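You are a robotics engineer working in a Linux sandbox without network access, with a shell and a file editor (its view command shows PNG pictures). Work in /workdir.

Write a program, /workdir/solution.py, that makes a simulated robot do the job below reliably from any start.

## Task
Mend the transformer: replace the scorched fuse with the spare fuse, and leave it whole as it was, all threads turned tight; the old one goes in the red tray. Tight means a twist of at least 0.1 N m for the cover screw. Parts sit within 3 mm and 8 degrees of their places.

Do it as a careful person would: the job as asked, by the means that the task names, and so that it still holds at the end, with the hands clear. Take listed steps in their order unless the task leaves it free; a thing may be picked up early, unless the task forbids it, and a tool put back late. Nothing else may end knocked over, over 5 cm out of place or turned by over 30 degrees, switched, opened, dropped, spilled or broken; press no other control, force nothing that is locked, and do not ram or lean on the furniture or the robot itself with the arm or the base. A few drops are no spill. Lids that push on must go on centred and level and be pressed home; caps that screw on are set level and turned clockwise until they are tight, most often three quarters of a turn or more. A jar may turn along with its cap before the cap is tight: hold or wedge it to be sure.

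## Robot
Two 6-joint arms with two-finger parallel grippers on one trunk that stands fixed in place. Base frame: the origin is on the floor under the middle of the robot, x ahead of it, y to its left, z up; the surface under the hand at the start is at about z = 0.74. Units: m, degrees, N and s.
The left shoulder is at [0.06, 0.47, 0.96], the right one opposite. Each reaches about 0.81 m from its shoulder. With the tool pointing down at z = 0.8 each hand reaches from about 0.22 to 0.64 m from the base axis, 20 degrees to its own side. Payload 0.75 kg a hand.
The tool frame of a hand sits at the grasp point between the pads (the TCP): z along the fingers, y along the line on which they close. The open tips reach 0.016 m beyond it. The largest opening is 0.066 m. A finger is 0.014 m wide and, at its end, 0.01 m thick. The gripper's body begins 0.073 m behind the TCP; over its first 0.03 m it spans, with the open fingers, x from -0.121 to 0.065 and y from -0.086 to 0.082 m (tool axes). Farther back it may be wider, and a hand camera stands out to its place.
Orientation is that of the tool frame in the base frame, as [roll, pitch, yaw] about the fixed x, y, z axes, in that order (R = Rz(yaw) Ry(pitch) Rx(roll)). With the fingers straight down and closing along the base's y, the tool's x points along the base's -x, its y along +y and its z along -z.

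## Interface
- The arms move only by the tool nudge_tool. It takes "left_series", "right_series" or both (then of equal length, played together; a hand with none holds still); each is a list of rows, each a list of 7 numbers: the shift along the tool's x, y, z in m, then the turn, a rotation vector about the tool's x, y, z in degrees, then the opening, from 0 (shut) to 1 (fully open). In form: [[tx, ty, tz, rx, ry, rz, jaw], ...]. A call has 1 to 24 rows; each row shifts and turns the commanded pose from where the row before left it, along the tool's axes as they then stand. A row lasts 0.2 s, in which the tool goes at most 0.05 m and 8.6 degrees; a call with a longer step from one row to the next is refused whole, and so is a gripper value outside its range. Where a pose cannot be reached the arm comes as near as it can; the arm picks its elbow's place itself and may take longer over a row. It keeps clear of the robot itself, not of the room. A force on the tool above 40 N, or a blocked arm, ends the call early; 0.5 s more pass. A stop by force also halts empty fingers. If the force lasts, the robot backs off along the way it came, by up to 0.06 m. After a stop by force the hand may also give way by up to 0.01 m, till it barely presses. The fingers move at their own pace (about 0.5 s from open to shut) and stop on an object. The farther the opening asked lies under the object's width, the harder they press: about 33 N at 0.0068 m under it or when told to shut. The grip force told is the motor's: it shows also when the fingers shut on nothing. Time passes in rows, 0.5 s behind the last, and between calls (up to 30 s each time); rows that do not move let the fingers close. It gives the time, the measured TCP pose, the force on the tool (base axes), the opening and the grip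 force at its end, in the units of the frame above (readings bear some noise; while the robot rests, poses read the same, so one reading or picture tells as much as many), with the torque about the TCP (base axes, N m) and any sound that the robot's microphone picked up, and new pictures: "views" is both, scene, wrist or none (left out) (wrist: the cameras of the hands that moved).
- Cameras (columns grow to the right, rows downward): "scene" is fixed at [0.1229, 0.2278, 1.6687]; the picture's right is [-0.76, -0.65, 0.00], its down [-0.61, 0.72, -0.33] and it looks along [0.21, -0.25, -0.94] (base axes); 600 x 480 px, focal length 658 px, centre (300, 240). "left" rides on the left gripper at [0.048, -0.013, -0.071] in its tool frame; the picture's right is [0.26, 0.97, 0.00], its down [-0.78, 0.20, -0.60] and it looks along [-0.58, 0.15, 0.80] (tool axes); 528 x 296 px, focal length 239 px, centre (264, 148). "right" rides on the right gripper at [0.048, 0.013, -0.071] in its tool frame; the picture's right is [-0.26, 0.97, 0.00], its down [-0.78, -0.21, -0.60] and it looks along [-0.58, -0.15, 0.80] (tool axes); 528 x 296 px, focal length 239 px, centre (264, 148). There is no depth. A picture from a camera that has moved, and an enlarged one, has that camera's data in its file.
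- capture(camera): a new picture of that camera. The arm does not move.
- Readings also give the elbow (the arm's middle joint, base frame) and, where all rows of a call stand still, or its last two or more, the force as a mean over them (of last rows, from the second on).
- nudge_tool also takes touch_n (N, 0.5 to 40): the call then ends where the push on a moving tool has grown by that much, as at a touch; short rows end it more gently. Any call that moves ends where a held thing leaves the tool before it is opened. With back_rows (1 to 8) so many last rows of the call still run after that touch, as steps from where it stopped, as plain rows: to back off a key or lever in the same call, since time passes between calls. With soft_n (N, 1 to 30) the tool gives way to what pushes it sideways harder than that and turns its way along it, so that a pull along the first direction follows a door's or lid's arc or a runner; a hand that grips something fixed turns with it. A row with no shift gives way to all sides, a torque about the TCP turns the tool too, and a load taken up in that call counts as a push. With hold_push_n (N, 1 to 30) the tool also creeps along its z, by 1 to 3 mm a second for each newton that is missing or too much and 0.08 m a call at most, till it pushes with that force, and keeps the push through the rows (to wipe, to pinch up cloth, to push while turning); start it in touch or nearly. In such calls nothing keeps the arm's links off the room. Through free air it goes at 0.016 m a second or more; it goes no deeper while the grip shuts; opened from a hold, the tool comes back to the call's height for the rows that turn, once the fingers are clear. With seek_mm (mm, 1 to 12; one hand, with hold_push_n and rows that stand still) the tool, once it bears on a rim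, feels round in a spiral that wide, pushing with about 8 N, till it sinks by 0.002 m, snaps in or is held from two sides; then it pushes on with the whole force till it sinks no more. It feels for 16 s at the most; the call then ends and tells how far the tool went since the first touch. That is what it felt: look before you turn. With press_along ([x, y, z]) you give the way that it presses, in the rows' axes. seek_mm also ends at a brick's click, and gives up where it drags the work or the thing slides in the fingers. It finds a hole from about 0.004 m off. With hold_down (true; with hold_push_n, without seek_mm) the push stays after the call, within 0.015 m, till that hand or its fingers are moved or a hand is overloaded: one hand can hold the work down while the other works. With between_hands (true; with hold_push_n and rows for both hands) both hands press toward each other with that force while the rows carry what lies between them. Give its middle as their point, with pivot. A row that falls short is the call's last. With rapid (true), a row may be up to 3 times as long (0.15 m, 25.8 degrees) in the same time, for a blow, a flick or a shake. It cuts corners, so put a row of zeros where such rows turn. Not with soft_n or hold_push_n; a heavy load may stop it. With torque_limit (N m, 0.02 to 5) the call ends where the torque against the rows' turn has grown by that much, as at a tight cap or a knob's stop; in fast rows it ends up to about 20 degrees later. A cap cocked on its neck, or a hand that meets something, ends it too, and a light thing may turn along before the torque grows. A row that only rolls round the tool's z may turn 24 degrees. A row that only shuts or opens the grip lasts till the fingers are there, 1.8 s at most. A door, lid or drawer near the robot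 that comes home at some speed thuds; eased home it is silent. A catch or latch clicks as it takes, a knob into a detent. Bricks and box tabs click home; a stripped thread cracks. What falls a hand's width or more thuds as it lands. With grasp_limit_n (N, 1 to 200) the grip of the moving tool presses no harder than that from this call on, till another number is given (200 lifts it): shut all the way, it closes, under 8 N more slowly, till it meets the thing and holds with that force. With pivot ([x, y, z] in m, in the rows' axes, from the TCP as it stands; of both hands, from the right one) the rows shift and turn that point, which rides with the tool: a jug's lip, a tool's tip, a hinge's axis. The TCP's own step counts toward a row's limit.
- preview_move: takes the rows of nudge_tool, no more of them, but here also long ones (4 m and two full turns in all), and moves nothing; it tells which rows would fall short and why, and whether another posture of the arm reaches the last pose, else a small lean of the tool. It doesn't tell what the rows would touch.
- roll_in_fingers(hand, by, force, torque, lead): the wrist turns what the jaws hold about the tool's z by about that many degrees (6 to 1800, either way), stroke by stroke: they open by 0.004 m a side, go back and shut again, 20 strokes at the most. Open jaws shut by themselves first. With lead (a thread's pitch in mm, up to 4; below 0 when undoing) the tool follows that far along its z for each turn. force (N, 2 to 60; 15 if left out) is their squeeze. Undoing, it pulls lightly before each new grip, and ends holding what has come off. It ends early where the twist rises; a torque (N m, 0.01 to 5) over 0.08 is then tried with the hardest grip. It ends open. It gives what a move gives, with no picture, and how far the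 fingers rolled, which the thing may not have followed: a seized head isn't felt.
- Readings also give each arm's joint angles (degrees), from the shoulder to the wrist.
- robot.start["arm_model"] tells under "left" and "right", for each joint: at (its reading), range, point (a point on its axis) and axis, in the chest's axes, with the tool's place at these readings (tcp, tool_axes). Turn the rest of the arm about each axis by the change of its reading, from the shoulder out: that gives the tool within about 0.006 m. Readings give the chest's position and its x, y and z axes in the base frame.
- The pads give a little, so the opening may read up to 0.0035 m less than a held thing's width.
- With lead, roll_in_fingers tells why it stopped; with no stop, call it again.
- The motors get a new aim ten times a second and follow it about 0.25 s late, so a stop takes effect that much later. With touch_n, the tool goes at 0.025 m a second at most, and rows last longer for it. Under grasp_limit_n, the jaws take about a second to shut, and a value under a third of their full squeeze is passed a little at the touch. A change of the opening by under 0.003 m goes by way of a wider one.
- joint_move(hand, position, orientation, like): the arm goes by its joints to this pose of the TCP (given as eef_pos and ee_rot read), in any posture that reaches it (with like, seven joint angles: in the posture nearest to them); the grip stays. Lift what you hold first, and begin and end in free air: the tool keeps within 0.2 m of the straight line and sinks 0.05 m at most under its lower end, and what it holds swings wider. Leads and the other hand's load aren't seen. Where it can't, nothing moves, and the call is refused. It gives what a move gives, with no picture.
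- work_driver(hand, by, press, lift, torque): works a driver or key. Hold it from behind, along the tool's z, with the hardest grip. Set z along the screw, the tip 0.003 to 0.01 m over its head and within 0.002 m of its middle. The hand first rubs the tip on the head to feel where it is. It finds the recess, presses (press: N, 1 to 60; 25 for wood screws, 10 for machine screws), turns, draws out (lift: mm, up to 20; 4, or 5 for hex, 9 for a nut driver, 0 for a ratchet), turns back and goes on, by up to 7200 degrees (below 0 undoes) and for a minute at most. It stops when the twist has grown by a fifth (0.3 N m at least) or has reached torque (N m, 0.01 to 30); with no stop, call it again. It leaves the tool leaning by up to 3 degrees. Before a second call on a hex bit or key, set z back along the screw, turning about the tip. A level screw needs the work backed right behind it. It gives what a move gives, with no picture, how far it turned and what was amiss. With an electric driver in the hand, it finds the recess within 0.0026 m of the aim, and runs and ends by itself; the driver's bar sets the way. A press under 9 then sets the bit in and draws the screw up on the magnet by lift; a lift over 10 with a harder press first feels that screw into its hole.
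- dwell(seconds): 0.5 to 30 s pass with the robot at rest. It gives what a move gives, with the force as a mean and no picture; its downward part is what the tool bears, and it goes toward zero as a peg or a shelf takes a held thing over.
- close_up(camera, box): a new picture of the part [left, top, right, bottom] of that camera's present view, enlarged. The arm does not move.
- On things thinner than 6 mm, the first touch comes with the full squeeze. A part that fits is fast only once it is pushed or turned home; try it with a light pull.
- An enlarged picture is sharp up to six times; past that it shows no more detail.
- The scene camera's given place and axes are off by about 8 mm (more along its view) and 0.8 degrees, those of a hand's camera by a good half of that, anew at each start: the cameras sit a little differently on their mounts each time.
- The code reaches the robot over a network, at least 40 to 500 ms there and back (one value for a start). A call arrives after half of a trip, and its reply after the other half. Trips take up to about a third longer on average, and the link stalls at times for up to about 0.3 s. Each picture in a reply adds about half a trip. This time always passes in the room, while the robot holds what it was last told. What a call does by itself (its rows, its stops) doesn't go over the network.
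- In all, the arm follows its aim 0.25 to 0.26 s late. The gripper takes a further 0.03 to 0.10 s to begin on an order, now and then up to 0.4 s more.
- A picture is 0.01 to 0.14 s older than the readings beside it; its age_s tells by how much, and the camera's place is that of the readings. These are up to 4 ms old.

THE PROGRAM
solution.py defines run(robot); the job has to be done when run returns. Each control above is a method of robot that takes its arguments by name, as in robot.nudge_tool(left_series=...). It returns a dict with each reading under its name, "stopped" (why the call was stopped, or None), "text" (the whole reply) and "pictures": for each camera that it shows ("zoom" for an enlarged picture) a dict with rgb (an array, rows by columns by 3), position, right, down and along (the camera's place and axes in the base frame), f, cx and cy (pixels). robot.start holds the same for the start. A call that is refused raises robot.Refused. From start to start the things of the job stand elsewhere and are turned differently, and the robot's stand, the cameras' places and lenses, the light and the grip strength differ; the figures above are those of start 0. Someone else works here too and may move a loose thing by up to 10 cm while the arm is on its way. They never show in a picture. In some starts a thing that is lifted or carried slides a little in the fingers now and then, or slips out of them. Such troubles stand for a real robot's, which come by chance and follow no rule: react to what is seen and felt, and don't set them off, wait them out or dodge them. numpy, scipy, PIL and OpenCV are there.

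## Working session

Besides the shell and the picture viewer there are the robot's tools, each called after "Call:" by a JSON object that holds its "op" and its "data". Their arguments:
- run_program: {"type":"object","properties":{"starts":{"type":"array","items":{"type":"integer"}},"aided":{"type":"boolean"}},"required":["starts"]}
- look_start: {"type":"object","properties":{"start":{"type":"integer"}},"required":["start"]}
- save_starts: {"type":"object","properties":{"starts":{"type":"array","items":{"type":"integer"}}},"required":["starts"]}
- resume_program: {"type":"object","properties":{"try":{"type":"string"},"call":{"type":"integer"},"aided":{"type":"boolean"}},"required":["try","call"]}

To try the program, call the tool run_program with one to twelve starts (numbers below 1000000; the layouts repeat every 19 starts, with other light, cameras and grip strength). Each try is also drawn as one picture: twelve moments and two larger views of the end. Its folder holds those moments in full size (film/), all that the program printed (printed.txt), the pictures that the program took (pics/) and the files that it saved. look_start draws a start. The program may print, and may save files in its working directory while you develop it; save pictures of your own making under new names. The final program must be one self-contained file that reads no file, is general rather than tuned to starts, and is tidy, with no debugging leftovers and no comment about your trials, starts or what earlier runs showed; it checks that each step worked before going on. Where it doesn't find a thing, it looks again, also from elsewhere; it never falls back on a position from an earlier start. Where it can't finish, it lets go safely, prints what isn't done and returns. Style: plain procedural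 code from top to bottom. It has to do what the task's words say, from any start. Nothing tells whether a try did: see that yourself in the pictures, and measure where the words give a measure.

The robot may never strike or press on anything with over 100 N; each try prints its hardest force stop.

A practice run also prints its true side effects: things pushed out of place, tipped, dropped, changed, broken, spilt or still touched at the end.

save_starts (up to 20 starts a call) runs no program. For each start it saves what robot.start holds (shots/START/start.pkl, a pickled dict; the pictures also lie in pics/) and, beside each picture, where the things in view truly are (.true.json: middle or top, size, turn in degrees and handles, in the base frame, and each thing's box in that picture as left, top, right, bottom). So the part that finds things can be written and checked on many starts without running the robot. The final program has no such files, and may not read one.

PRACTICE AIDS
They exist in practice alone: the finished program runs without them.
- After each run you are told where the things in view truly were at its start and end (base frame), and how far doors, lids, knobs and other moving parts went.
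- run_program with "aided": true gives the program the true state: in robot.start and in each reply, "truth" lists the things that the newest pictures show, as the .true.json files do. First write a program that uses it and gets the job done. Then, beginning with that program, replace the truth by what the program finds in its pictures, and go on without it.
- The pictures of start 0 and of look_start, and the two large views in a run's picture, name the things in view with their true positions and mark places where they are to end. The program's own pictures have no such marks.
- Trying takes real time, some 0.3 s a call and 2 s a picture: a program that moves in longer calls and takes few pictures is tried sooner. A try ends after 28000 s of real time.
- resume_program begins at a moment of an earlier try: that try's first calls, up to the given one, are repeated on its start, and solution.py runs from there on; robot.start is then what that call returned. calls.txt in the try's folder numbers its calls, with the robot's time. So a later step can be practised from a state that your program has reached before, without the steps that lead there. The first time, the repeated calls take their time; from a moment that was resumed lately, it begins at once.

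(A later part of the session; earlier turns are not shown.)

View /workdir/tmp/m0.png

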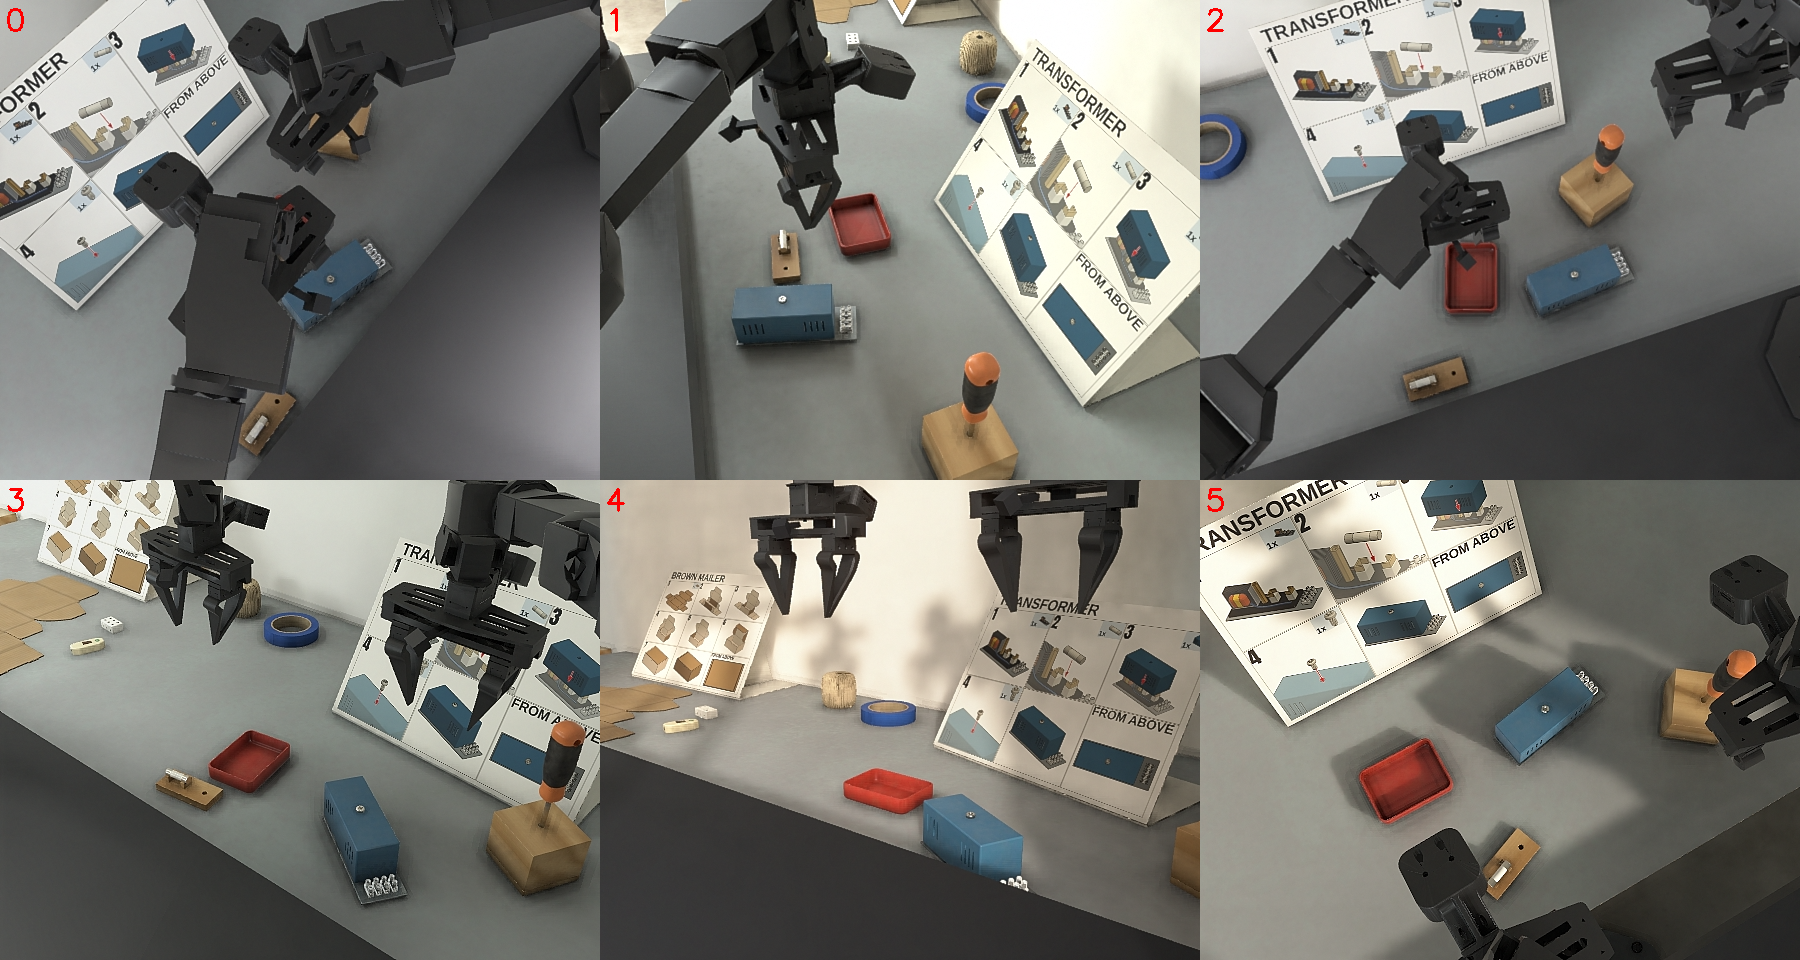

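View /workdir/tmp/m1.png

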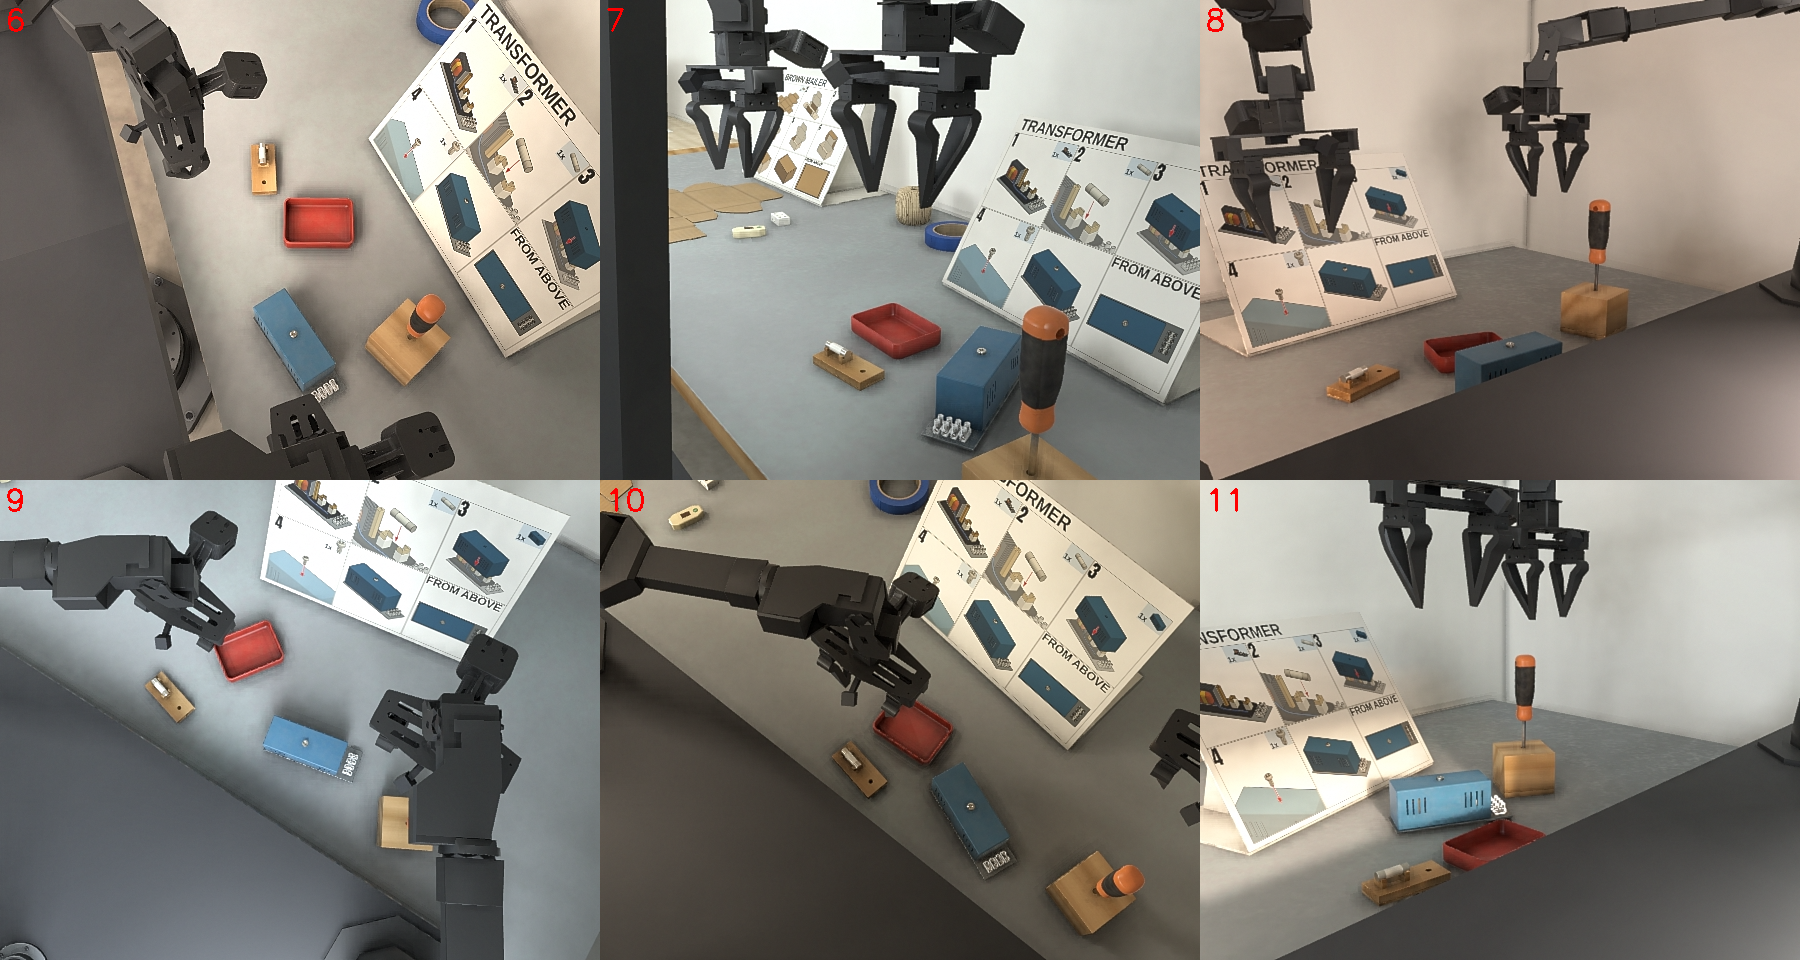

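View /workdir/tmp/m2.png

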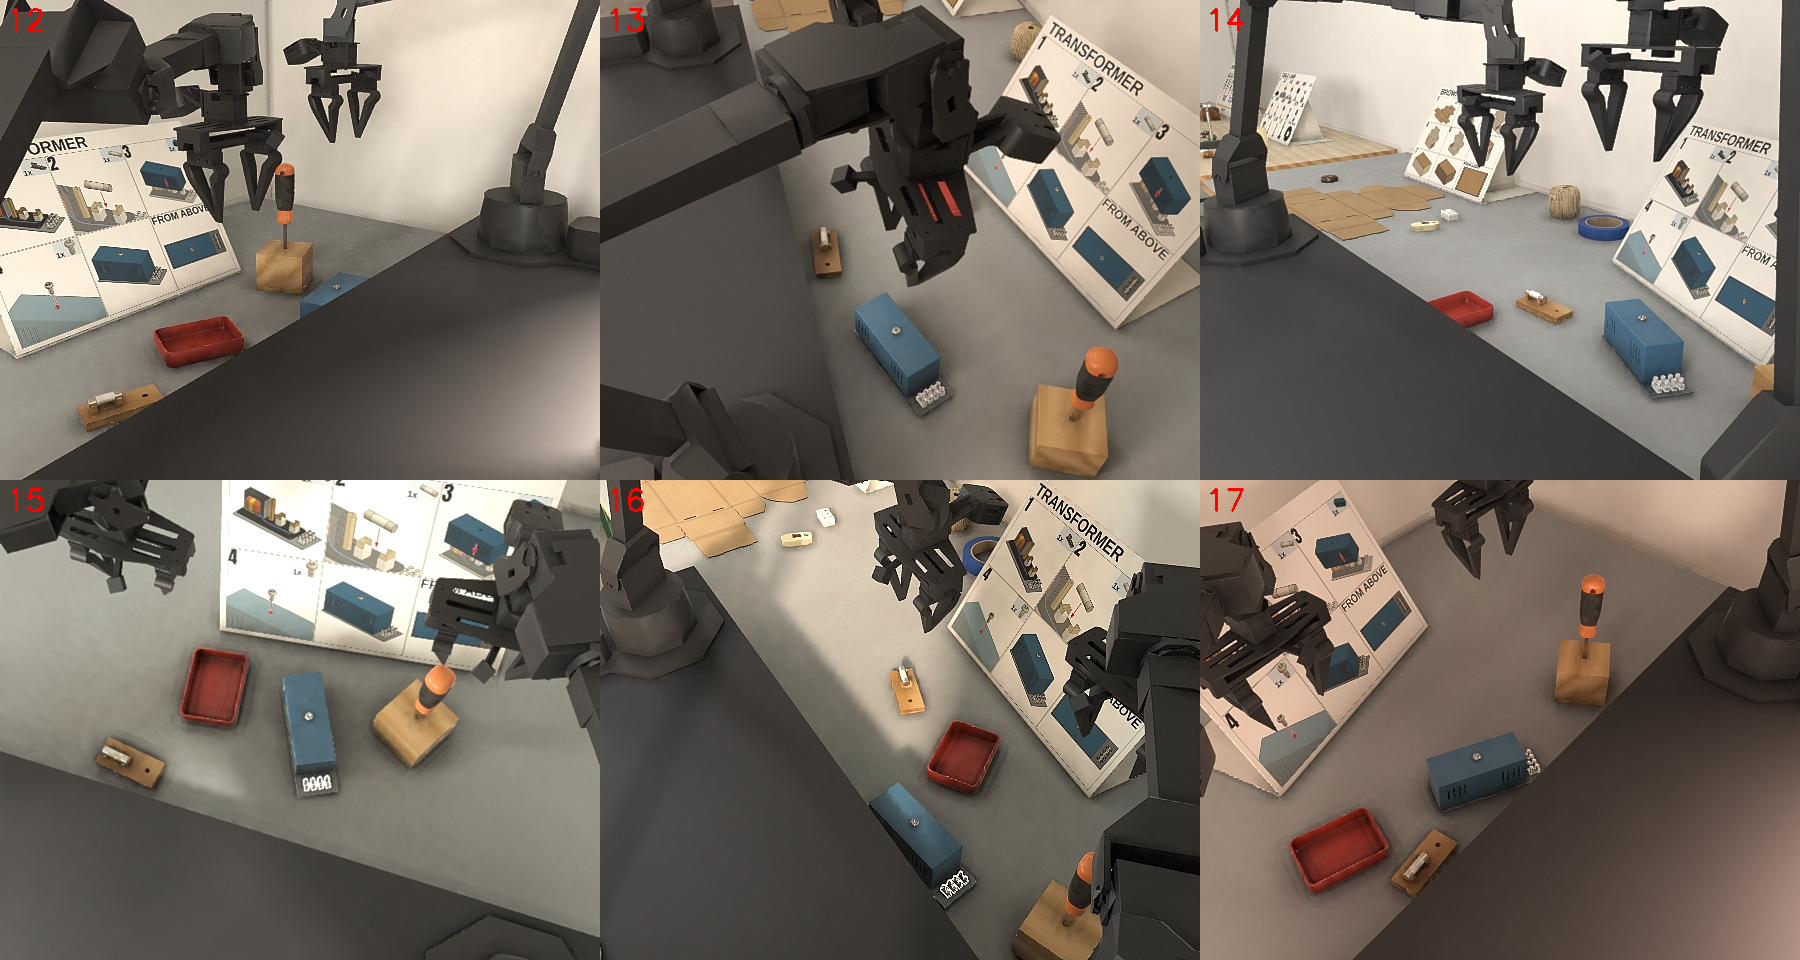

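```bash
cd /workdir; cat > solution.py <<'E'
import numpy as np, os, sys
from scipy.spatial.transform import Rotation as Rot
def pose(r,h): return np.array(r[h+'_eef_pos']), Rot.from_euler('xyz',r[h+'_ee_rot'],degrees=True).as_matrix()
def run(robot):
    print(os.getcwd(), sys.path, [a for a in dir(robot) if not a.startswith('_')])
    r=robot.start
    print(r['truth'])
    r=robot.close_up(camera='scene',box=[50,0,250,160]); print(r['text'], r.keys(), r['pictures'].keys())
    print({k:v for k,v in r['pictures']['zoom'].items() if k!='rgb'}, r['pictures']['zoom']['rgb'].shape)
    r=robot.close_up(camera='scene',box=[155,20,275,116])
    r=robot.close_up(camera='scene',box=[320,230,440,326])
    r=robot.close_up(camera='scene',box=[190,340,290,420])
    r=robot.close_up(camera='scene',box=[345,120,465,230])
    r=robot.nudge_tool(right_series=[[0,0,0,0,0,0,1]]*2); print(r['text'])
    for i in range(3):
        r=robot.nudge_tool(right_series=[[0,0.02,0,0,0,0,1]]*2); print(r['text'])
    r=robot.nudge_tool(right_series=[[0,0,0.02,0,0,0,1]]*8,views='wrist'); print(r['text'])
    for i in range(6):
        r=robot.nudge_tool(right_series=[[0.001,0,0,0,0,0,1]]); print(r['right_eef_pos'],r['right_ee_rot'],r['right_force'],r['clock'])
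    for i in range(6):
        r=robot.nudge_tool(right_series=[[-0.001,0,0,0,0,0,1]]); print(r['right_eef_pos'],r['right_ee_rot'],r['right_force'],r['clock'])
    for i in range(6):
        r=robot.nudge_tool(right_series=[[0,0,-0.001,0,0,0,1]]); print(r['right_eef_pos'],r['right_ee_rot'],r['right_force'],r['clock'])
    for i in range(6):
        r=robot.nudge_tool(right_series=[[0,0,0.001,0,0,0,1]]); print(r['right_eef_pos'],r['right_ee_rot'],r['right_force'],r['clock'])
    r=robot.nudge_tool(right_series=[[0,0,0,0,0,0,0]]*3,views='wrist'); print(r['text'])
    r=robot.close_up(camera='right',box=[200,20,340,140]); print({k:v for k,v in r['pictures']['zoom'].items() if k!='rgb'}, r['pictures']['zoom']['rgb'].shape)
    r=robot.preview_move(right_series=[[0,0,0.5,0,0,0,0]]); print(r)
E
```

```text
(no output)
```

Call:
{"op": "run_program", "data": {"starts": [2], "aided": true}}

```text
start 2: the program ran to its end; ended at 36 s after 37 calls; force stops 0; side effects: none; picture: runs/002_start2/film.png
truly, at the start (base frame, m): transformer base middle [0.3, -0.183, 0.768], turned -86.0 degrees; blue transformer cover middle [0.299, -0.169, 0.772], turned -86.0 degrees; spare fuse middle [0.225, 0.092, 0.764], turned -90.0 degrees; cover screw middle [0.299, -0.169, 0.796], turned -86.0 degrees; red tray top [0.357, -0.023, 0.744], turned -18.0 degrees; red tray middle [0.357, -0.023, 0.752], turned -18.0 degrees; orange screwdriver middle [0.432, -0.26, 0.85], turned -77.0 degrees; wooden fuse rest middle [0.225, 0.074, 0.751], turned -90.0 degrees; wooden tool stand middle [0.431, -0.255, 0.773], turned -71.0 degrees; transformer leaflet middle [0.662, -0.046, 0.873], turned -88.0 degrees
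truly, at the end (base frame, m): transformer base middle [0.3, -0.183, 0.768], turned -86.0 degrees; blue transformer cover middle [0.299, -0.169, 0.772], turned -86.0 degrees; spare fuse middle [0.225, 0.092, 0.764], turned -90.0 degrees; cover screw middle [0.299, -0.169, 0.796], turned -86.0 degrees; red tray top [0.357, -0.023, 0.744], turned -18.0 degrees; orange screwdriver middle [0.432, -0.26, 0.85], turned -77.0 degrees; wooden tool stand middle [0.431, -0.255, 0.773], turned -71.0 degrees; red tray middle [0.357, -0.023, 0.752], turned -18.0 degrees; wooden fuse rest middle [0.225, 0.074, 0.751], turned -90.0 degrees; transformer leaflet middle [0.662, -0.046, 0.873], turned -88.0 degrees
4]
right_mean force: [-0.46, -0.69, 2.83]
right_ft_torque: [-0.1, 0.22, -0.02]
right_gripper_width: 0.0
right_grasp_force: 23.7
right_joint angles: [42.8, 13.5, 0.0, 99.5, -0.3, 67.7, 42.9]
right_elbow: [0.1547, -0.3839, 1.2364]
right joints allow a turn about the tool's z of: [130.0, -210.0]
chest position: [-0.0001, -0.0001, 0.96]
chest axes: [[1.0, 0.0, 0.0], [0.0, 1.0, 0.0], [0.0, 0.0, 1.0]]
{'position': array([ 0.3076, -0.1836,  0.9917]), 'right': array([ 0.2553,  0.9668, -0.0112]), 'down': array([ 0.7792, -0.1989,  0.5944]), 'along': array([ 0.5724, -0.1606, -0.8041]), 'f': 590.4, 'cx': 249.2, 'cy': 315.7, 'age_s': 0.034} (296, 528, 3)
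{'stopped': None, 'text': 'right hand would fall short: row 1 (row 1: joint 2 at its end (1 is at the shoulder); short by 0.102 m and 0.0 degrees; no clear posture reaches the last pose from here)', 'right hand would fall short': 'row 1 (row 1: joint 2 at its end (1 is at the shoulder); short by 0.102 m and 0.0 degrees; no clear posture reaches the last pose from here)', 'truth': [{'name': 'transformer base', 'centre': [0.3, -0.183, 0.768], 'size': [0.164, 0.058, 0.057], 'yaw': -86.0, 'tilt': 0, 'foot_top_z': [0.74, 0.797]}, {'name': 'blue transformer cover', 'centre': [0.299, -0.169, 0.772], 'size': [0.131, 0.054, 0.055], 'yaw': -86.0, 'tilt': 0, 'foot_top_z': [0.745, 0.8]}, {'name': 'spare fuse', 'centre': [0.225, 0.092, 0.764], 'size': [0.038, 0.01, 0.01], 'yaw': -90.0, 'tilt': 9, 'foot_top_z': [0.758, 0.77]}, {'name': 'cover screw', 'centre': [0.299, -0.169, 0.796], 'size': [0.011, 0.011, 0.016], 'yaw': -86.0, 'tilt': 0, 'foot_top_z': [0.788, 0.804]}, {'name': 'red tray', 'top': [0.357, -0.023, 0.744], 'size': [0.098, 0.068], 'yaw': -18.0}, {'name': 'orange screwdriver', 'centre': [0.432, -0.26, 0.85], 'size': [0.204, 0.034, 0.031], 'yaw': -77.0, 'tilt': 87, 'foot_top_z': [0.748, 0.953], 'handles': [[0.431, -0.257, 0.907]]}, {'name': 'wooden tool stand', 'centre': [0.431, -0.255, 0.773], 'size': [0.08, 0.08, 0.066], 'yaw': -71.0, 'tilt': 0, 'foot_top_z': [0.74, 0.806]}, {'name': 'red tray', 'centre': [0.357, -0.023, 0.752], 'size': [0.11, 0.08, 0.024], 'yaw': -18.0, 'tilt': 0, 'foot_top_z': [0.74, 0.764]}, {'name': 'wooden fuse rest', 'centre': [0.225, 0.074, 0.751], 'size': [0.09, 0.04, 0.023], 'yaw': -90.0, 'tilt': 0, 'foot_top_z': [0.74, 0.763]}, {'name': 'transformer leaflet', 'centre': [0.662, -0.046, 0.873], 'size': [0.42, 0.193, 0.265], 'yaw': -88.0, 'tilt': 0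, 'foot_top_z': [0.74, 1.005]}], 'pictures': {}}
```

```bash
cd /workdir; ls runs runs/002_start2 runs/002_start2/*/; cut -c1-400 runs/002_start2/printed.txt; cat runs/002_start2/calls.txt | cut -c1-200 | head -20
```

```text
runs:
002_start2

runs/002_start2:
calls.txt
film
film.png
pics
printed.txt
solution.py

runs/002_start2/film/:
00_0s.png
01_6s.png
02_6s.png
03_12s.png
04_18s.png
05_18s.png
06_24s.png
07_24s.png
08_30s.png
09_36s.png
10_36s.png
11_36s.png

runs/002_start2/pics/:
000_left.json
000_left.png
000_right.json
000_right.png
000_scene.json
000_scene.png
001_zoom.json
001_zoom.png
002_zoom.json
002_zoom.png
003_zoom.json
003_zoom.png
004_zoom.json
004_zoom.png
005_zoom.json
005_zoom.png
011_right.json
011_right.png
040_right.json
040_right.png
042_zoom.json
042_zoom.png
[{'name': 'transformer base', 'centre': [0.3, -0.183, 0.768], 'size': [0.164, 0.058, 0.057], 'yaw': -86.0, 'tilt': 0, 'foot_top_z': [0.74, 0.797]}, {'name': 'blue transformer cover', 'centre': [0.299, -0.169, 0.772], 'size': [0.131, 0.054, 0.055], 'yaw': -86.0, 'tilt': 0, 'foot_top_z': [0.745, 0.8]}, {'name': 'spare fuse', 'centre': [0.225, 0.092, 0.764], 'size': [0.038, 0.01, 0.01], 'yaw': -90.0,
3.00 times; it has an f, cx and cy of its own dict_keys(['stopped', 'text', '3.00 times; it has an f, cx and cy of its own', 'truth', 'pictures']) dict_keys(['zoom'])
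{'position': array([ 8.3400e-02, -8.0000e-04,  1.6779e+00]), 'right': array([-0.3188, -0.9478,  0.    ]), 'down': array([-0.8952,  0.301 , -0.3287]), 'along': array([ 0.3116, -0.1048, -0.9444]), 'f': 1872.8, 'cx': 750.0, 'cy': 720.0, 'age_s': 0.056} (480, 600, 3)
clock: 3.4
left_eef_pos: [0.3512, 0.0031, 0.9594]
left_ee_rot: [179.1, -0.7, 179.7]
left_force: [-0.1, -0.5, 0.9]
left_mean force: [-0.13, 0.37, -0.15]
left_ft_torque: [0.04, -0.1, 0.01]
left_gripper_width: 0.066
left_grasp_force: 0.1
left_joint angles: [58.0, 45.6, 0.0, 38.4, 0.1, 97.2, 57.7]
left_elbow: [0.1992, 0.2538, 1.1293]
right_eef_pos: [0.3559, -0.3168, 1.0793]
right_ee_rot: [-179.5, -0.7, -179.9]
right_force: [-1.5, -0.8, -0.8]
right_mean force: [-0.75, -0.26, -1.03]
right_ft_torque: [0.19, -0.22, -0.04]
right_gripper_width: 0.066
right_grasp_force: 0.2
right_joint angles: [27.4, -4.3, 0.0, 91.4, -0.1, 93.8, 27.3]
right_elbow: [0.0915, -0.4539, 1.265]
right joints allow a turn about the tool's z of: [140.0, -200.0]
chest position: [-0.0001, -0.0001, 0.96]
chest axes: [[1.0, 0.0, 0.0], [0.0, 1.0, 0.0], [0.0, 0.0, 1.0]]
clock: 4.5
left_eef_pos: [0.3512, 0.0031, 0.9595]
left_ee_rot: [179.1, -0.7, 179.7]
left_force: [-0.9, 1.6, -0.3]
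left_ft_torque: [0.02, -0.03, 0.01]
left_gripper_width: 0.066
left_grasp_force: 0.0
left_joint angles: [58.0, 45.6, 0.0, 38.4, 0.1, 97.2, 57.7]
left_elbow: [0.1992, 0.2538, 1.1293]
right_eef_pos: [0.3542, -0.2779, 1.0784]
right_ee_rot: [-179.4, -0.8, -179.8]
right_force: [-7.5, -4.2, -6.3]
right_ft_torque: [0.16, -0.24, 0.02]
right_gripper_width: 0.066
right_grasp_force: 0.1
right_joint angles: [33.2, -0.8, 0.0, 87.5, -0.1, 94.4, 33.0]
right_elbow: [0.1077, -0.4403, 1.2605]
right joints allow a turn about the tool's z of: [140.0, -200.0]
chest position: [-0.0001, -0.0001, 0.96]
chest axes: [[1.0, 0.0, 0.0], [0.0, 1.0, 0.0], [0.0, 0.0, 1.0]]
clock: 5.8
left_eef_pos: [0.3512, 0.0031, 0.9595]
left_ee_rot: [179.1, -0.7, 179.7]
left_force: [-0.3, 1.8, -0.4]
left_ft_torque: [0.01, -0.08, 0.01]
left_gripper_width: 0.066
left_grasp_force: 0.1
left_joint angles: [58.0, 45.6, 0.0, 38.4, 0.1, 97.2, 57.7]
left_elbow: [0.1992, 0.2538, 1.1293]
right_eef_pos: [0.3543, -0.237, 1.0781]
right_ee_rot: [-179.3, -0.8, -179.8]
right_force: [-7.2, -5.5, -6.2]
right_ft_torque: [0.18, -0.22, -0.02]
right_gripper_width: 0.066
right_grasp_force: 0.0
right_joint angles: [38.4, 3.9, 0.0, 81.8, -0.1, 95.4, 38.2]
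right_elbow: [0.1249, -0.4219, 1.2548]
right joints allow a turn about the tool's z of: [130.0, -210.0]
chest position: [-0.0001, -0.0001, 0.96]
chest axes: [[1.0, 0.0, 0.0], [0.0, 1.0, 0.0], [0.0, 0.0, 1.0]]
clock: 7.0
left_eef_pos: [0.3512, 0.0031, 0.9595]
left_ee_rot: [179.1, -0.7, 179.7]
left_force: [-1.7, 1.1, 0.0]
left_ft_torque: [-0.02, -0.08, -0.02]
left_gripper_width: 0.066
left_grasp_force: 0.0
left_joint angles: [58.0, 45.6, 0.0, 38.4, 0.1, 97.2, 57.7]
left_elbow: [0.1992, 0.2538, 1.1293]
right_eef_pos: [0.3539, -0.1977, 1.0776]
right_ee_rot: [-179.2, -0.7, -179.8]
right_force: [-7.7, -6.7, -5.7]
right_ft_torque: [0.16, -0.21, 0.0]
right_gripper_width: 0.066
right_grasp_force: 0.0
right_joint angles: [42.8, 9.0, 0.0, 75.2, -0.1, 96.9, 42.6]
right_elbow: [0.1374, -0.3993, 1.2476]
right joints allow a turn about the tool's z of: [130.0, -210.0]
chest position: [-0.0001, -0.0001, 0.96]
chest axes: [[1.0, 0.0, 0.0], [0.0, 1.0, 0.0], [0.0, 0.0, 1.0]]
clock: 9.3
left_eef_pos: [0.3512, 0.0031, 0.9595]
left_ee_rot: [179.1, -0.7, 179.7]
left_force: [-1.0, 1.0, -0.2]
left_ft_torque: [0.0, -0.04, 0.0]
left_gripper_width: 0.066
left_grasp_force: 0.1
left_joint angles: [58.0, 45.6, 0.0, 38.4, 0.1, 97.2, 57.7]
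left_elbow: [0.1992, 0.2538, 1.1293]
right_eef_pos: [0.3562, -0.1964, 0.9231]
right_ee_rot: [-179.7, -0.2, -179.8]
right_force: [1.0, 1.5, 4.0]
right_ft_torque: [-0.19, 0.15, 0.0]
right_gripper_width: 0.066
right_grasp_force: 0.0
right_joint angles: [42.8, 13.4, 0.0, 99.2, -0.1, 67.8, 42.6]
right_elbow: [0.1555, -0.3856, 1.2387]
right joints allow a turn about the tool's z of: [130.0, -210.0]
chest position: [-0.0001, -0.0001, 0.96]
chest axes: [[1.0, 0.0, 0.0], [0.0, 1.0, 0.0], [0.0, 0.0, 1.0]]
[0.355, -0.1974, 0.9215] [-179.5, -0.3, -179.8] [2.5, 2.8, 4.2] 10.6
[0.3542, -0.1979, 0.9201] [-179.4, -0.5, 180.0] [4.5, 3.5, 2.3] 11.6
[0.3536, -0.1986, 0.9194] [-179.3, -0.6, 180.0] [4.1, 3.6, 2.3] 12.6
[0.3526, -0.1981, 0.9187] [-179.3, -0.6, -179.9] [4.7, 3.2, 0.9] 13.6
[0.3517, -0.1987, 0.9178] [-179.2, -0.7, 180.0] [5.8, 5.0, 1.2] 14.6
[0.3509, -0.1984, 0.9174] [-179.1, -0.8, -179.9] [6.1, 5.3, 1.1] 15.6
[0.3507, -0.1985, 0.9173] [-179.1, -0.8, -179.9] [5.5, 4.5, 0.7] 16.6
[0.3507, -0.1985, 0.9173] [-179.1, -0.8, -179.9] [0.5, 0.9, -0.2] 17.5
[0.3507, -0.1985, 0.9173] [-179.1, -0.8, -179.9] [-0.6, 0.0, -0.3] 18.5
[0.3509, -0.1987, 0.9173] [-179.1, -0.8, -179.9] [-2.3, -2.7, -1.4] 19.5
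[0.3517, -0.1989, 0.9174] [-179.2, -0.7, -179.9] [-7.6, -5.2, -2.0] 20.5
[0.3523, -0.199, 0.9179] [-179.2, -0.7, -179.9] [-6.3, -5.8, -2.8] 21.5
[0.3525, -0.1989, 0.9181] [-179.2, -0.7, -179.9] [-6.8, -6.3, -1.7] 22.6
[0.3524, -0.1989, 0.9186] [-179.2, -0.7, -179.9] [-6.4, -5.6, -2.6] 23.6
[0.3525, -0.1989, 0.919] [-179.2, -0.7, -179.9] [-6.9, -5.1, -2.1] 24.5
[0.3527, -0.1989, 0.9197] [-179.1, -0.8, -179.9] [-5.1, -4.5, -2.9] 25.5
[0.3528, -0.1988, 0.9201] [-179.1, -0.8, -180.0] [-5.3, -5.6, -3.3] 26.5
[0.353, -0.199, 0.921] [-179.0, -0.9, -179.9] [-4.9, -5.3, -3.8] 27.5
[0.3531, -0.1989, 0.9212] [-179.1, -0.9, -179.9] [0.5, 0.3, -0.7] 28.5
[0.3532, -0.1988, 0.9213] [-179.1, -0.9, -179.9] [-4.2, -3.4, -1.0] 29.5
[0.3534, -0.1987, 0.9214] [-179.1, -0.8, -179.9] [-2.3, -3.9, 0.0] 30.5
[0.354, -0.1979, 0.9214] [-179.3, -0.6, -179.9] [0.7, 0.4, 2.2] 31.5
[0.3543, -0.1976, 0.9213] [-179.3, -0.5, -179.9] [-1.1, -0.5, 2.8] 32.5
[0.355, -0.1973, 0.9212] [-179.5, -0.4, -179.9] [-0.2, 0.6, 3.0] 33.5
clock: 35.3
left_eef_pos: [0.3511, 0.0031, 0.9595]
left_ee_rot: [179.1, -0.7, 179.7]
left_force: [0.0, 0.3, -0.5]
left_mean force: [-0.11, 0.06, -0.21]
left_ft_torque: [-0.01, -0.07, 0.04]
left_gripper_width: 0.066
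left_grasp_force: 0.1
left_joint angles: [58.0, 45.6, 0.0, 38.3, 0.2, 97.2, 57.7]
left_elbow: [0.1958, 0.2511, 1.127]
right_eef_pos: [0.3554, -0.1978, 0.921]
right_ee_rot: [-179.3, -0.3, 180.0]
right_force: [-0.9, -0.8, 3.4]
right_mean force: [-0.46, -0.69, 2.83]
right_ft_torque: [-0.1, 0.22, -0.02]
right_gripper_width: 0.0
right_grasp_force: 23.7
right_joint angles: [42.8, 13.5, 0.0, 99.5, -0.3, 67.7, 42.9]
right_elbow: [0.1547, -0.3839, 1.2364]
right joints allow a turn about the tool's z of: [130.0, -210.0]
chest position: [-0.0001, -0.0001, 0.96]
chest axes: [[1.0, 0.0, 0.0], [0.0, 1.0, 0.0], [0.0, 0.0, 1.0]]
{'position': array([ 0.3076, -0.1836,  0.9917]), 'right': array([ 0.2553,  0.9668, -0.0112]), 'down': array([ 0.7792, -0.1989,  0.5944]), 'along': array([ 0.5724, -0.1606, -0.8041]), 'f': 590.4, 'cx': 249.2, 'cy': 315.7, 'age_s': 0.034} (296, 528, 3)
{'stopped': None, 'text': 'right hand would fall short: row 1 (row 1: joint 2 at its end (1 is at the shoulder); short by 0.102 m and 0.0 degrees; no clear posture reaches the last pose from here)', 'right hand would fall short': 'row 1 (row 1: joint 2 at its end (1 is at the shoulder); short by 0.102 m and 0.0 degrees; no clear posture reaches the last pose from here)', 'truth': [{'name': 'transf
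1 0.2 s close_up
2 0.7 s close_up
3 1.1 s close_up
4 1.6 s close_up
5 2.0 s close_up
6 3.4 s nudge_tool
7 4.5 s nudge_tool
8 5.8 s nudge_tool
9 7.0 s nudge_tool
10 9.3 s nudge_tool
11 10.6 s nudge_tool
12 11.6 s nudge_tool
13 12.6 s nudge_tool
14 13.6 s nudge_tool
15 14.6 s nudge_tool
16 15.6 s nudge_tool
17 16.6 s nudge_tool
18 17.5 s nudge_tool
19 18.5 s nudge_tool
20 19.5 s nudge_tool
```

```bash
cd /workdir; cat > tmp/mont.py <<'E'
import sys,cv2,numpy as np,os
def mont(files,out,cols=3,scale=1.0):
    ims=[cv2.imread(f) for f in files]
    ims=[cv2.resize(i,None,fx=scale,fy=scale,interpolation=cv2.INTER_CUBIC if scale>1 else cv2.INTER_AREA) for i in ims]
    H=max(i.shape[0] for i in ims);W=max(i.shape[1] for i in ims)
    rows=(len(ims)+cols-1)//cols
    M=np.zeros((rows*H,cols*W,3),np.uint8)
    for k,(i,f) in enumerate(zip(ims,files)):
        y,x=k//cols*H,k%cols*W
        M[y:y+i.shape[0],x:x+i.shape[1]]=i
        p=f.split('/')
        lab=os.path.basename(f)[:-4]
        if len(p)>2 and p[0]=='runs': lab=p[1].replace('start','s')+':'+lab
        cv2.putText(M,lab,(x+3,y+14),0,0.45,(0,0,0),3);cv2.putText(M,lab,(x+3,y+14),0,0.45,(0,255,255),1)
    cv2.imwrite(out,M)
if __name__=='__main__':
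    mont(sys.argv[3:],'/workdir/tmp/v.png',int(sys.argv[1]),float(sys.argv[2]))
E
python3 tmp/mont.py 3 1 runs/002_start2/pics/0{01,02,03,04,05}_zoom.png runs/002_start2/pics/011_right.png runs/002_start2/pics/040_right.png runs/002_start2/pics/042_zoom.png
```

```text
(no output)
```

View /workdir/tmp/v.png

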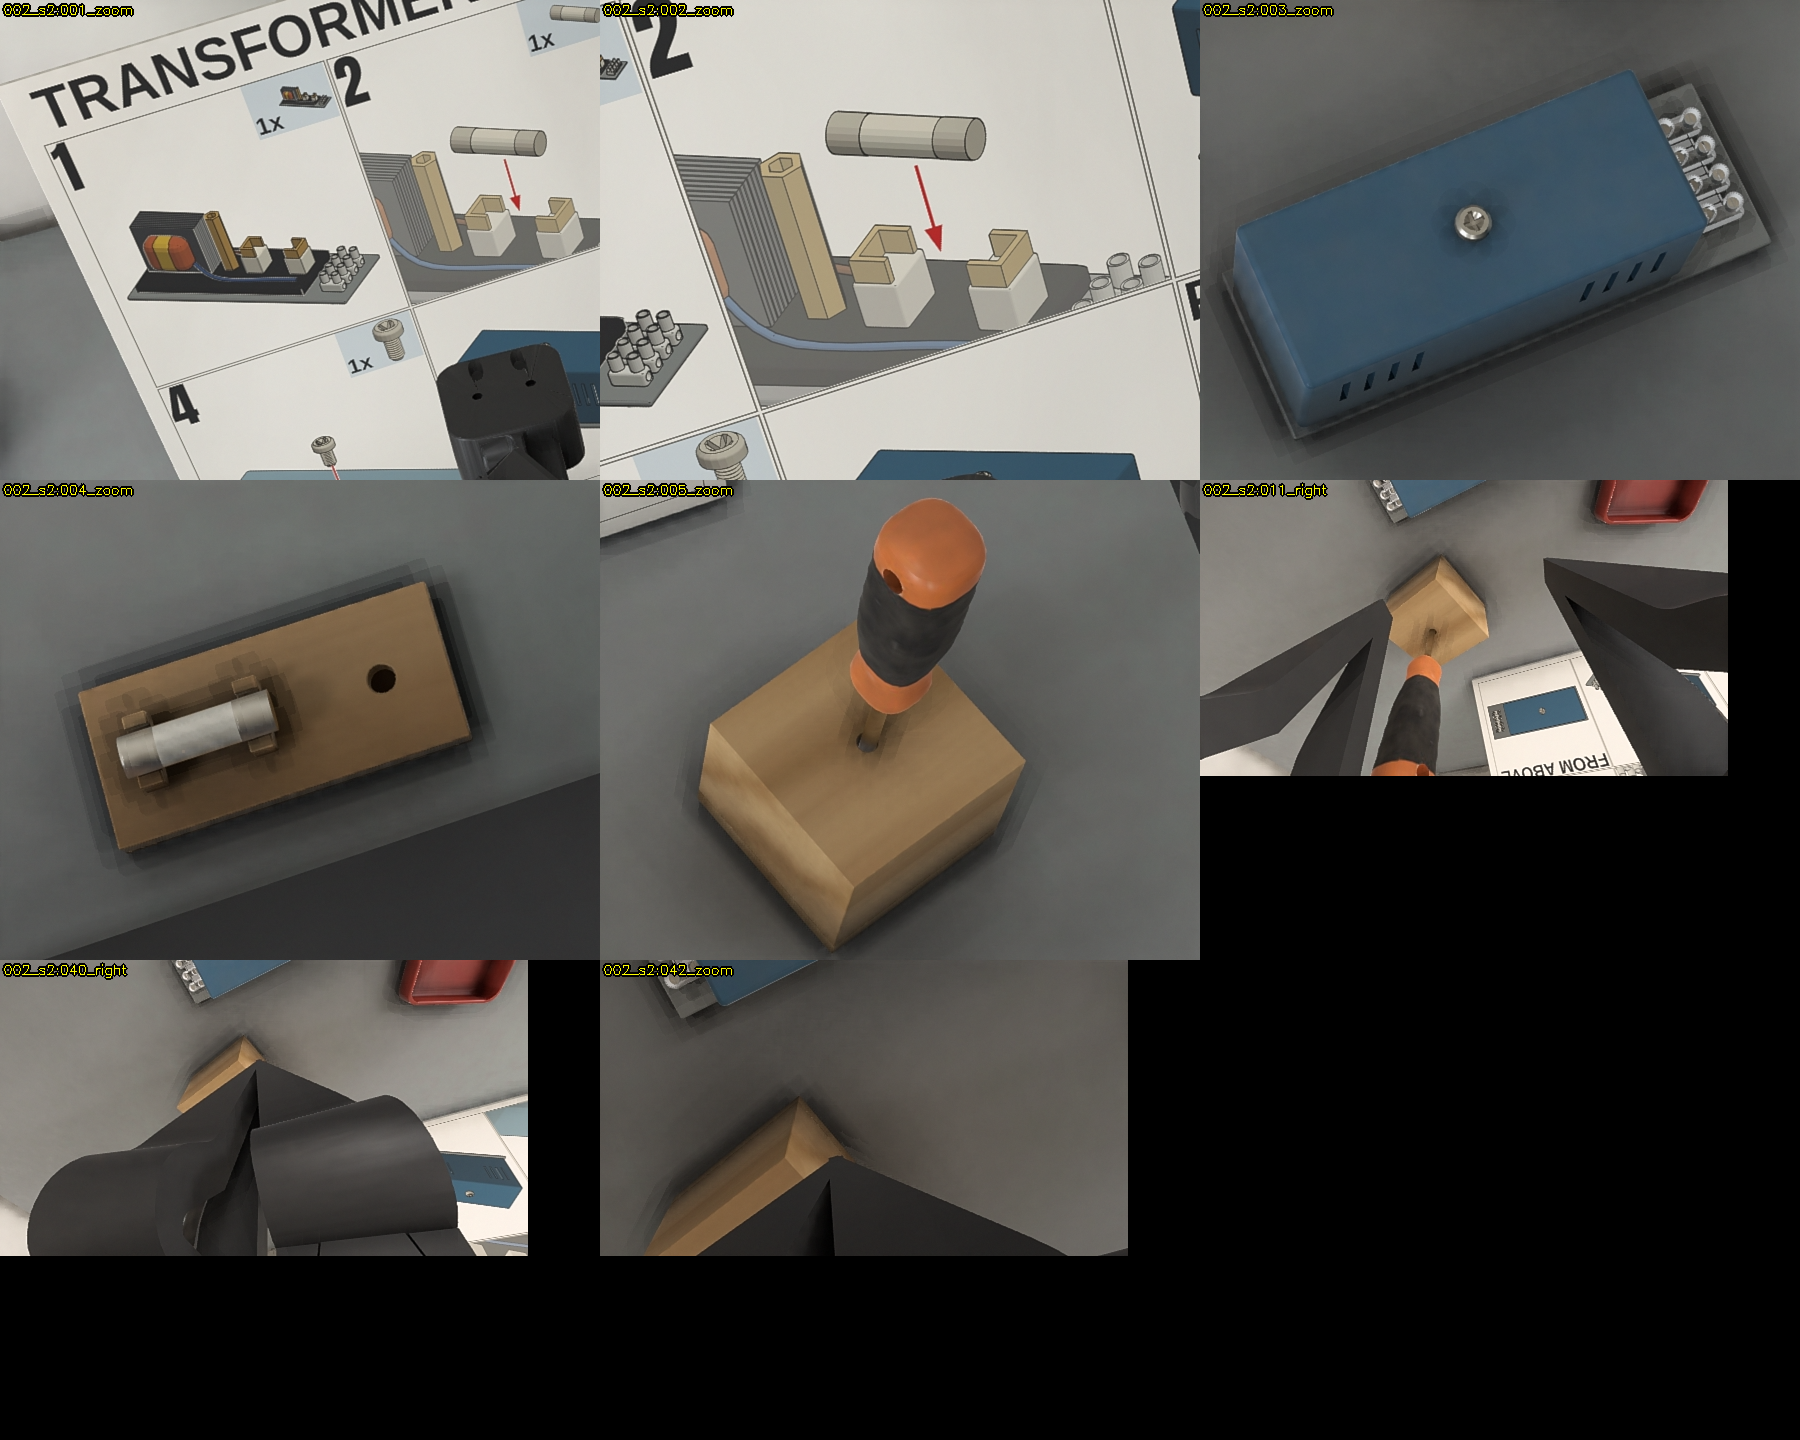

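```bash
cd /workdir; mkdir -p dev; cat > dev/base0.py <<'E'
import numpy as np, cv2, pickle, time
from scipy.spatial.transform import Rotation as Rot
np.set_printoptions(precision=4,suppress=True,linewidth=200)
S={}
LOG=[]
def pose(h,r=None):
    r=r or S['r']
    return np.array(r[h+'_eef_pos']), Rot.from_euler('xyz',r[h+'_ee_rot'],degrees=True).as_matrix()
def rv(R): return Rot.from_matrix(R).as_rotvec()
def ex(v): return Rot.from_rotvec(v).as_matrix()
def down(yaw):
    "tool down, its x toward yaw (deg)"
    a=np.radians(yaw); x=np.array([np.cos(a),np.sin(a),0]); z=np.array([0,0,-1.]); return np.c_[x,np.cross(z,x),z]
def init(robot):
    S['robot']=robot; S['r']=robot.start; S['jaw']={'left':1.,'right':1.}
    for h in S['jaw']:
        S['jaw'][h]=min(1,robot.start[h+'_gripper_width']/0.066) if robot.start[h+'_grasp_force']<3 else 0
    S['cmd']={h:pose(h) for h in ('left','right')}
def keep(r,tag=''):
    if 'clock' in r: S['r']=r
    if 'truth' in r: S['truth']=r['truth']
    LOG.append(dict(tag=tag,reply=r,state={k:v for k,v in S['r'].items() if k not in('pictures','truth')},cmd=dict(S['cmd']),jaw=dict(S['jaw'])))
    return r
def truth(name):
    for t in S.get('truth',S['robot'].start.get('truth',[])):
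        if t['name']==name and 'centre' in t: return t
def send(h,rows,tag='',**kw):
    p,R=S['cmd'][h]
    for r in rows:
        p=p+R@np.array(r[:3]); R=R@ex(np.radians(r[3:6]))
    S['cmd'][h]=(p,R); S['jaw'][h]=rows[-1][6]
    r=S['robot'].nudge_tool(**{h+'_series':[[float(x) for x in r] for r in rows]},**kw)
    if r['stopped']: print('STOPPED',r['stopped'])
    return keep(r,tag)
def line(p0,R0,p1,R1,jaw,step=0.03,turn=7.0,nmin=1):
    w=rv(R0.T@R1); n=max(nmin,int(np.ceil(max(np.linalg.norm(p1-p0)/step,np.degrees(np.linalg.norm(w))/turn))))
    return [[*((R0@ex(w*i/n)).T@(p1-p0)/n),*np.degrees(w/n),jaw] for i in range(n)]
def cmd_to(h,p,R,jaw=None,step=0.03,**kw):
    rows=line(*S['cmd'][h],np.array(p,float),R,S['jaw'][h] if jaw is None else jaw,step)
    for i in range(0,len(rows),24): r=send(h,rows[i:i+24],**kw)
    return r
def go(h,p,R,jaw=None,n=1,step=0.03,**kw):
    for i in range(n):
        pm,Rm=pose(h); pc,Rc=S['cmd'][h]
        r=cmd_to(h,pc+np.array(p)-pm,R@Rm.T@Rc,jaw,step,**kw)
    return r
def jaw(h,j,n=3,**kw): return send(h,[[0,0,0,0,0,0,j]]*n,**kw)
def snap(c,tag=''): return keep(S['robot'].capture(camera=c),tag)['pictures'][c]
def zoom(c,box,tag=''): return keep(S['robot'].close_up(camera=c,box=[int(b) for b in box]),tag)['pictures']['zoom']
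def proj(pic,P):
    d=np.atleast_2d(P)-pic['position']; z=d@pic['along']
    return np.c_[pic['cx']+pic['f']*(d@pic['right'])/z,pic['cy']+pic['f']*(d@pic['down'])/z]
def save(): pickle.dump(dict(start=S['robot'].start,log=LOG),open('log.pkl','wb'))
def short(h,r=None):
    r=r or S['r']
    return f"t={r['clock']} p={r[h+'_eef_pos']} r={r[h+'_ee_rot']} F={r[h+'_force']} T={r[h+'_ft_torque']} w={r[h+'_gripper_width']} g={r[h+'_grasp_force']} stop={r['stopped']}"
E
cat > dev/e1.py <<'E'
def run(robot):
    init(robot); h='right'
    c=truth('blue transformer cover'); C=np.array(c['centre'][:2]+[0.8]); yaw=c['yaw']
    p,R=pose('left'); cmd_to('left',[0.3,0.3,1.05],R)
    p,R=pose(h); cmd_to(h,[C[0],C[1],1.05],down(180))
    snap(h,'high')
    R=down(180)
    cmd_to(h,C+[0,0,0.13],R); snap(h,'mid')
    for j in (0,0.15,0.5,1):
        jaw(h,j,4); snap(h,f'jaw{j}')
        if j<0.2: zoom(h,[264-66,70,264+66,144],f'jawz{j}')
        q=proj(robot.start['pictures']['scene'],pose(h)[0]+[0,0,0.02])[0]
        zoom('scene',np.clip([q[0]-62,q[1]-50,q[0]+62,q[1]+50],0,[600,480,600,480]),f'jaws{j}')
    zoom(h,[140,80,228,130],'tipA'); zoom(h,[300,50,388,100],'tipB')
    rng=np.random.default_rng(0)
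    for i in range(40):
        s=rng.choice([0.002,0.005,0.015])
        cmd_to(h,C+[0,0,0.10]+rng.uniform(-s,s,3),R@ex(rng.uniform(-s,s,3)*3),tag='id')
        if i%4==0: jaw(h,1,5,tag='id_rest')
    for k in range(6):
        cmd_to(h,C+[0,0,0.06]+rng.uniform(-.01,.01,3),R); jaw(h,1,3);snap(h,'low')
    R=down(-90); cmd_to(h,C+[0,0,0.13],R); snap(h,'mid90')
    q=proj(robot.start['pictures']['scene'],pose(h)[0]+[0,0,0.02])[0]
    zoom('scene',np.clip([q[0]-62,q[1]-50,q[0]+62,q[1]+50],0,[600,480,600,480]),f'jaws90')
    zoom('scene',np.clip([q[0]-150,q[1]-220,q[0]+150,q[1]+20],0,[600,480,600,480]),f'hand90')
    cmd_to(h,C+[0,0,0.06],R); snap(h,'low90')
    save()
E
cat dev/base0.py dev/e1.py > solution.py
```

```text
(no output)
```

Call:
{"op": "run_program", "data": {"starts": [4,14], "aided": true}}

```text
start 4: the program ran to its end; ended at 81 s after 95 calls; force stops 0; side effects: none; picture: runs/003_start4/film.png
truly, at the start (base frame, m): transformer base middle [0.333, -0.075, 0.768], turned -119.0 degrees; blue transformer cover middle [0.34, -0.063, 0.772], turned -119.0 degrees; spare fuse middle [0.277, 0.166, 0.764], turned -92.0 degrees; cover screw middle [0.34, -0.063, 0.796], turned -119.0 degrees; red tray top [0.44, 0.13, 0.744], turned -90.0 degrees; wooden fuse rest middle [0.277, 0.148, 0.751], turned -92.0 degrees; orange screwdriver middle [0.452, -0.318, 0.85], turned -123.0 degrees; red tray middle [0.44, 0.13, 0.752], turned -90.0 degrees; wooden tool stand middle [0.455, -0.314, 0.773], turned -117.0 degrees
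truly, at the end (base frame, m): transformer base middle [0.333, -0.075, 0.768], turned -119.0 degrees; blue transformer cover middle [0.34, -0.063, 0.772], turned -119.0 degrees; spare fuse middle [0.277, 0.166, 0.764], turned -92.0 degrees; cover screw middle [0.34, -0.063, 0.796], turned -119.0 degrees; red tray top [0.44, 0.13, 0.744], turned -90.0 degrees; red tray middle [0.44, 0.13, 0.752], turned -90.0 degrees; wooden fuse rest middle [0.277, 0.148, 0.751], turned -92.0 degrees; wooden tool stand middle [0.455, -0.314, 0.773], turned -117.0 degrees; transformer leaflet middle [0.71, -0.021, 0.873], turned -105.0 degrees

start 14: the program ran to its end; ended at 79 s after 95 calls; force stops 0; side effects: none; picture: runs/003_start14/film.png
truly, at the start (base frame, m): transformer base middle [0.408, -0.093, 0.768], turned -114.0 degrees; blue transformer cover middle [0.414, -0.08, 0.772], turned -114.0 degrees; spare fuse middle [0.403, 0.129, 0.764], turned -84.0 degrees; cover screw middle [0.414, -0.08, 0.796], turned -114.0 degrees; red tray top [0.274, 0.178, 0.744], turned -1.0 degrees; red tray middle [0.274, 0.178, 0.752], turned -1.0 degrees; wooden fuse rest middle [0.406, 0.111, 0.751], turned -84.0 degrees; orange screwdriver middle [0.43, -0.301, 0.85], turned -122.0 degrees; wooden tool stand middle [0.433, -0.296, 0.773], turned -116.0 degrees; transformer leaflet middle [0.674, -0.037, 0.873], turned -109.0 degrees
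truly, at the end (base frame, m): transformer base middle [0.408, -0.093, 0.768], turned -114.0 degrees; blue transformer cover middle [0.414, -0.08, 0.772], turned -114.0 degrees; spare fuse middle [0.403, 0.129, 0.764], turned -84.0 degrees; cover screw middle [0.414, -0.08, 0.796], turned -114.0 degrees; red tray top [0.274, 0.178, 0.744], turned -1.0 degrees; wooden fuse rest middle [0.406, 0.111, 0.751], turned -84.0 degrees; wooden tool stand middle [0.433, -0.296, 0.773], turned -116.0 degrees; transformer leaflet middle [0.674, -0.037, 0.873], turned -109.0 degrees; red tray middle [0.274, 0.178, 0.752], turned -1.0 degrees
```

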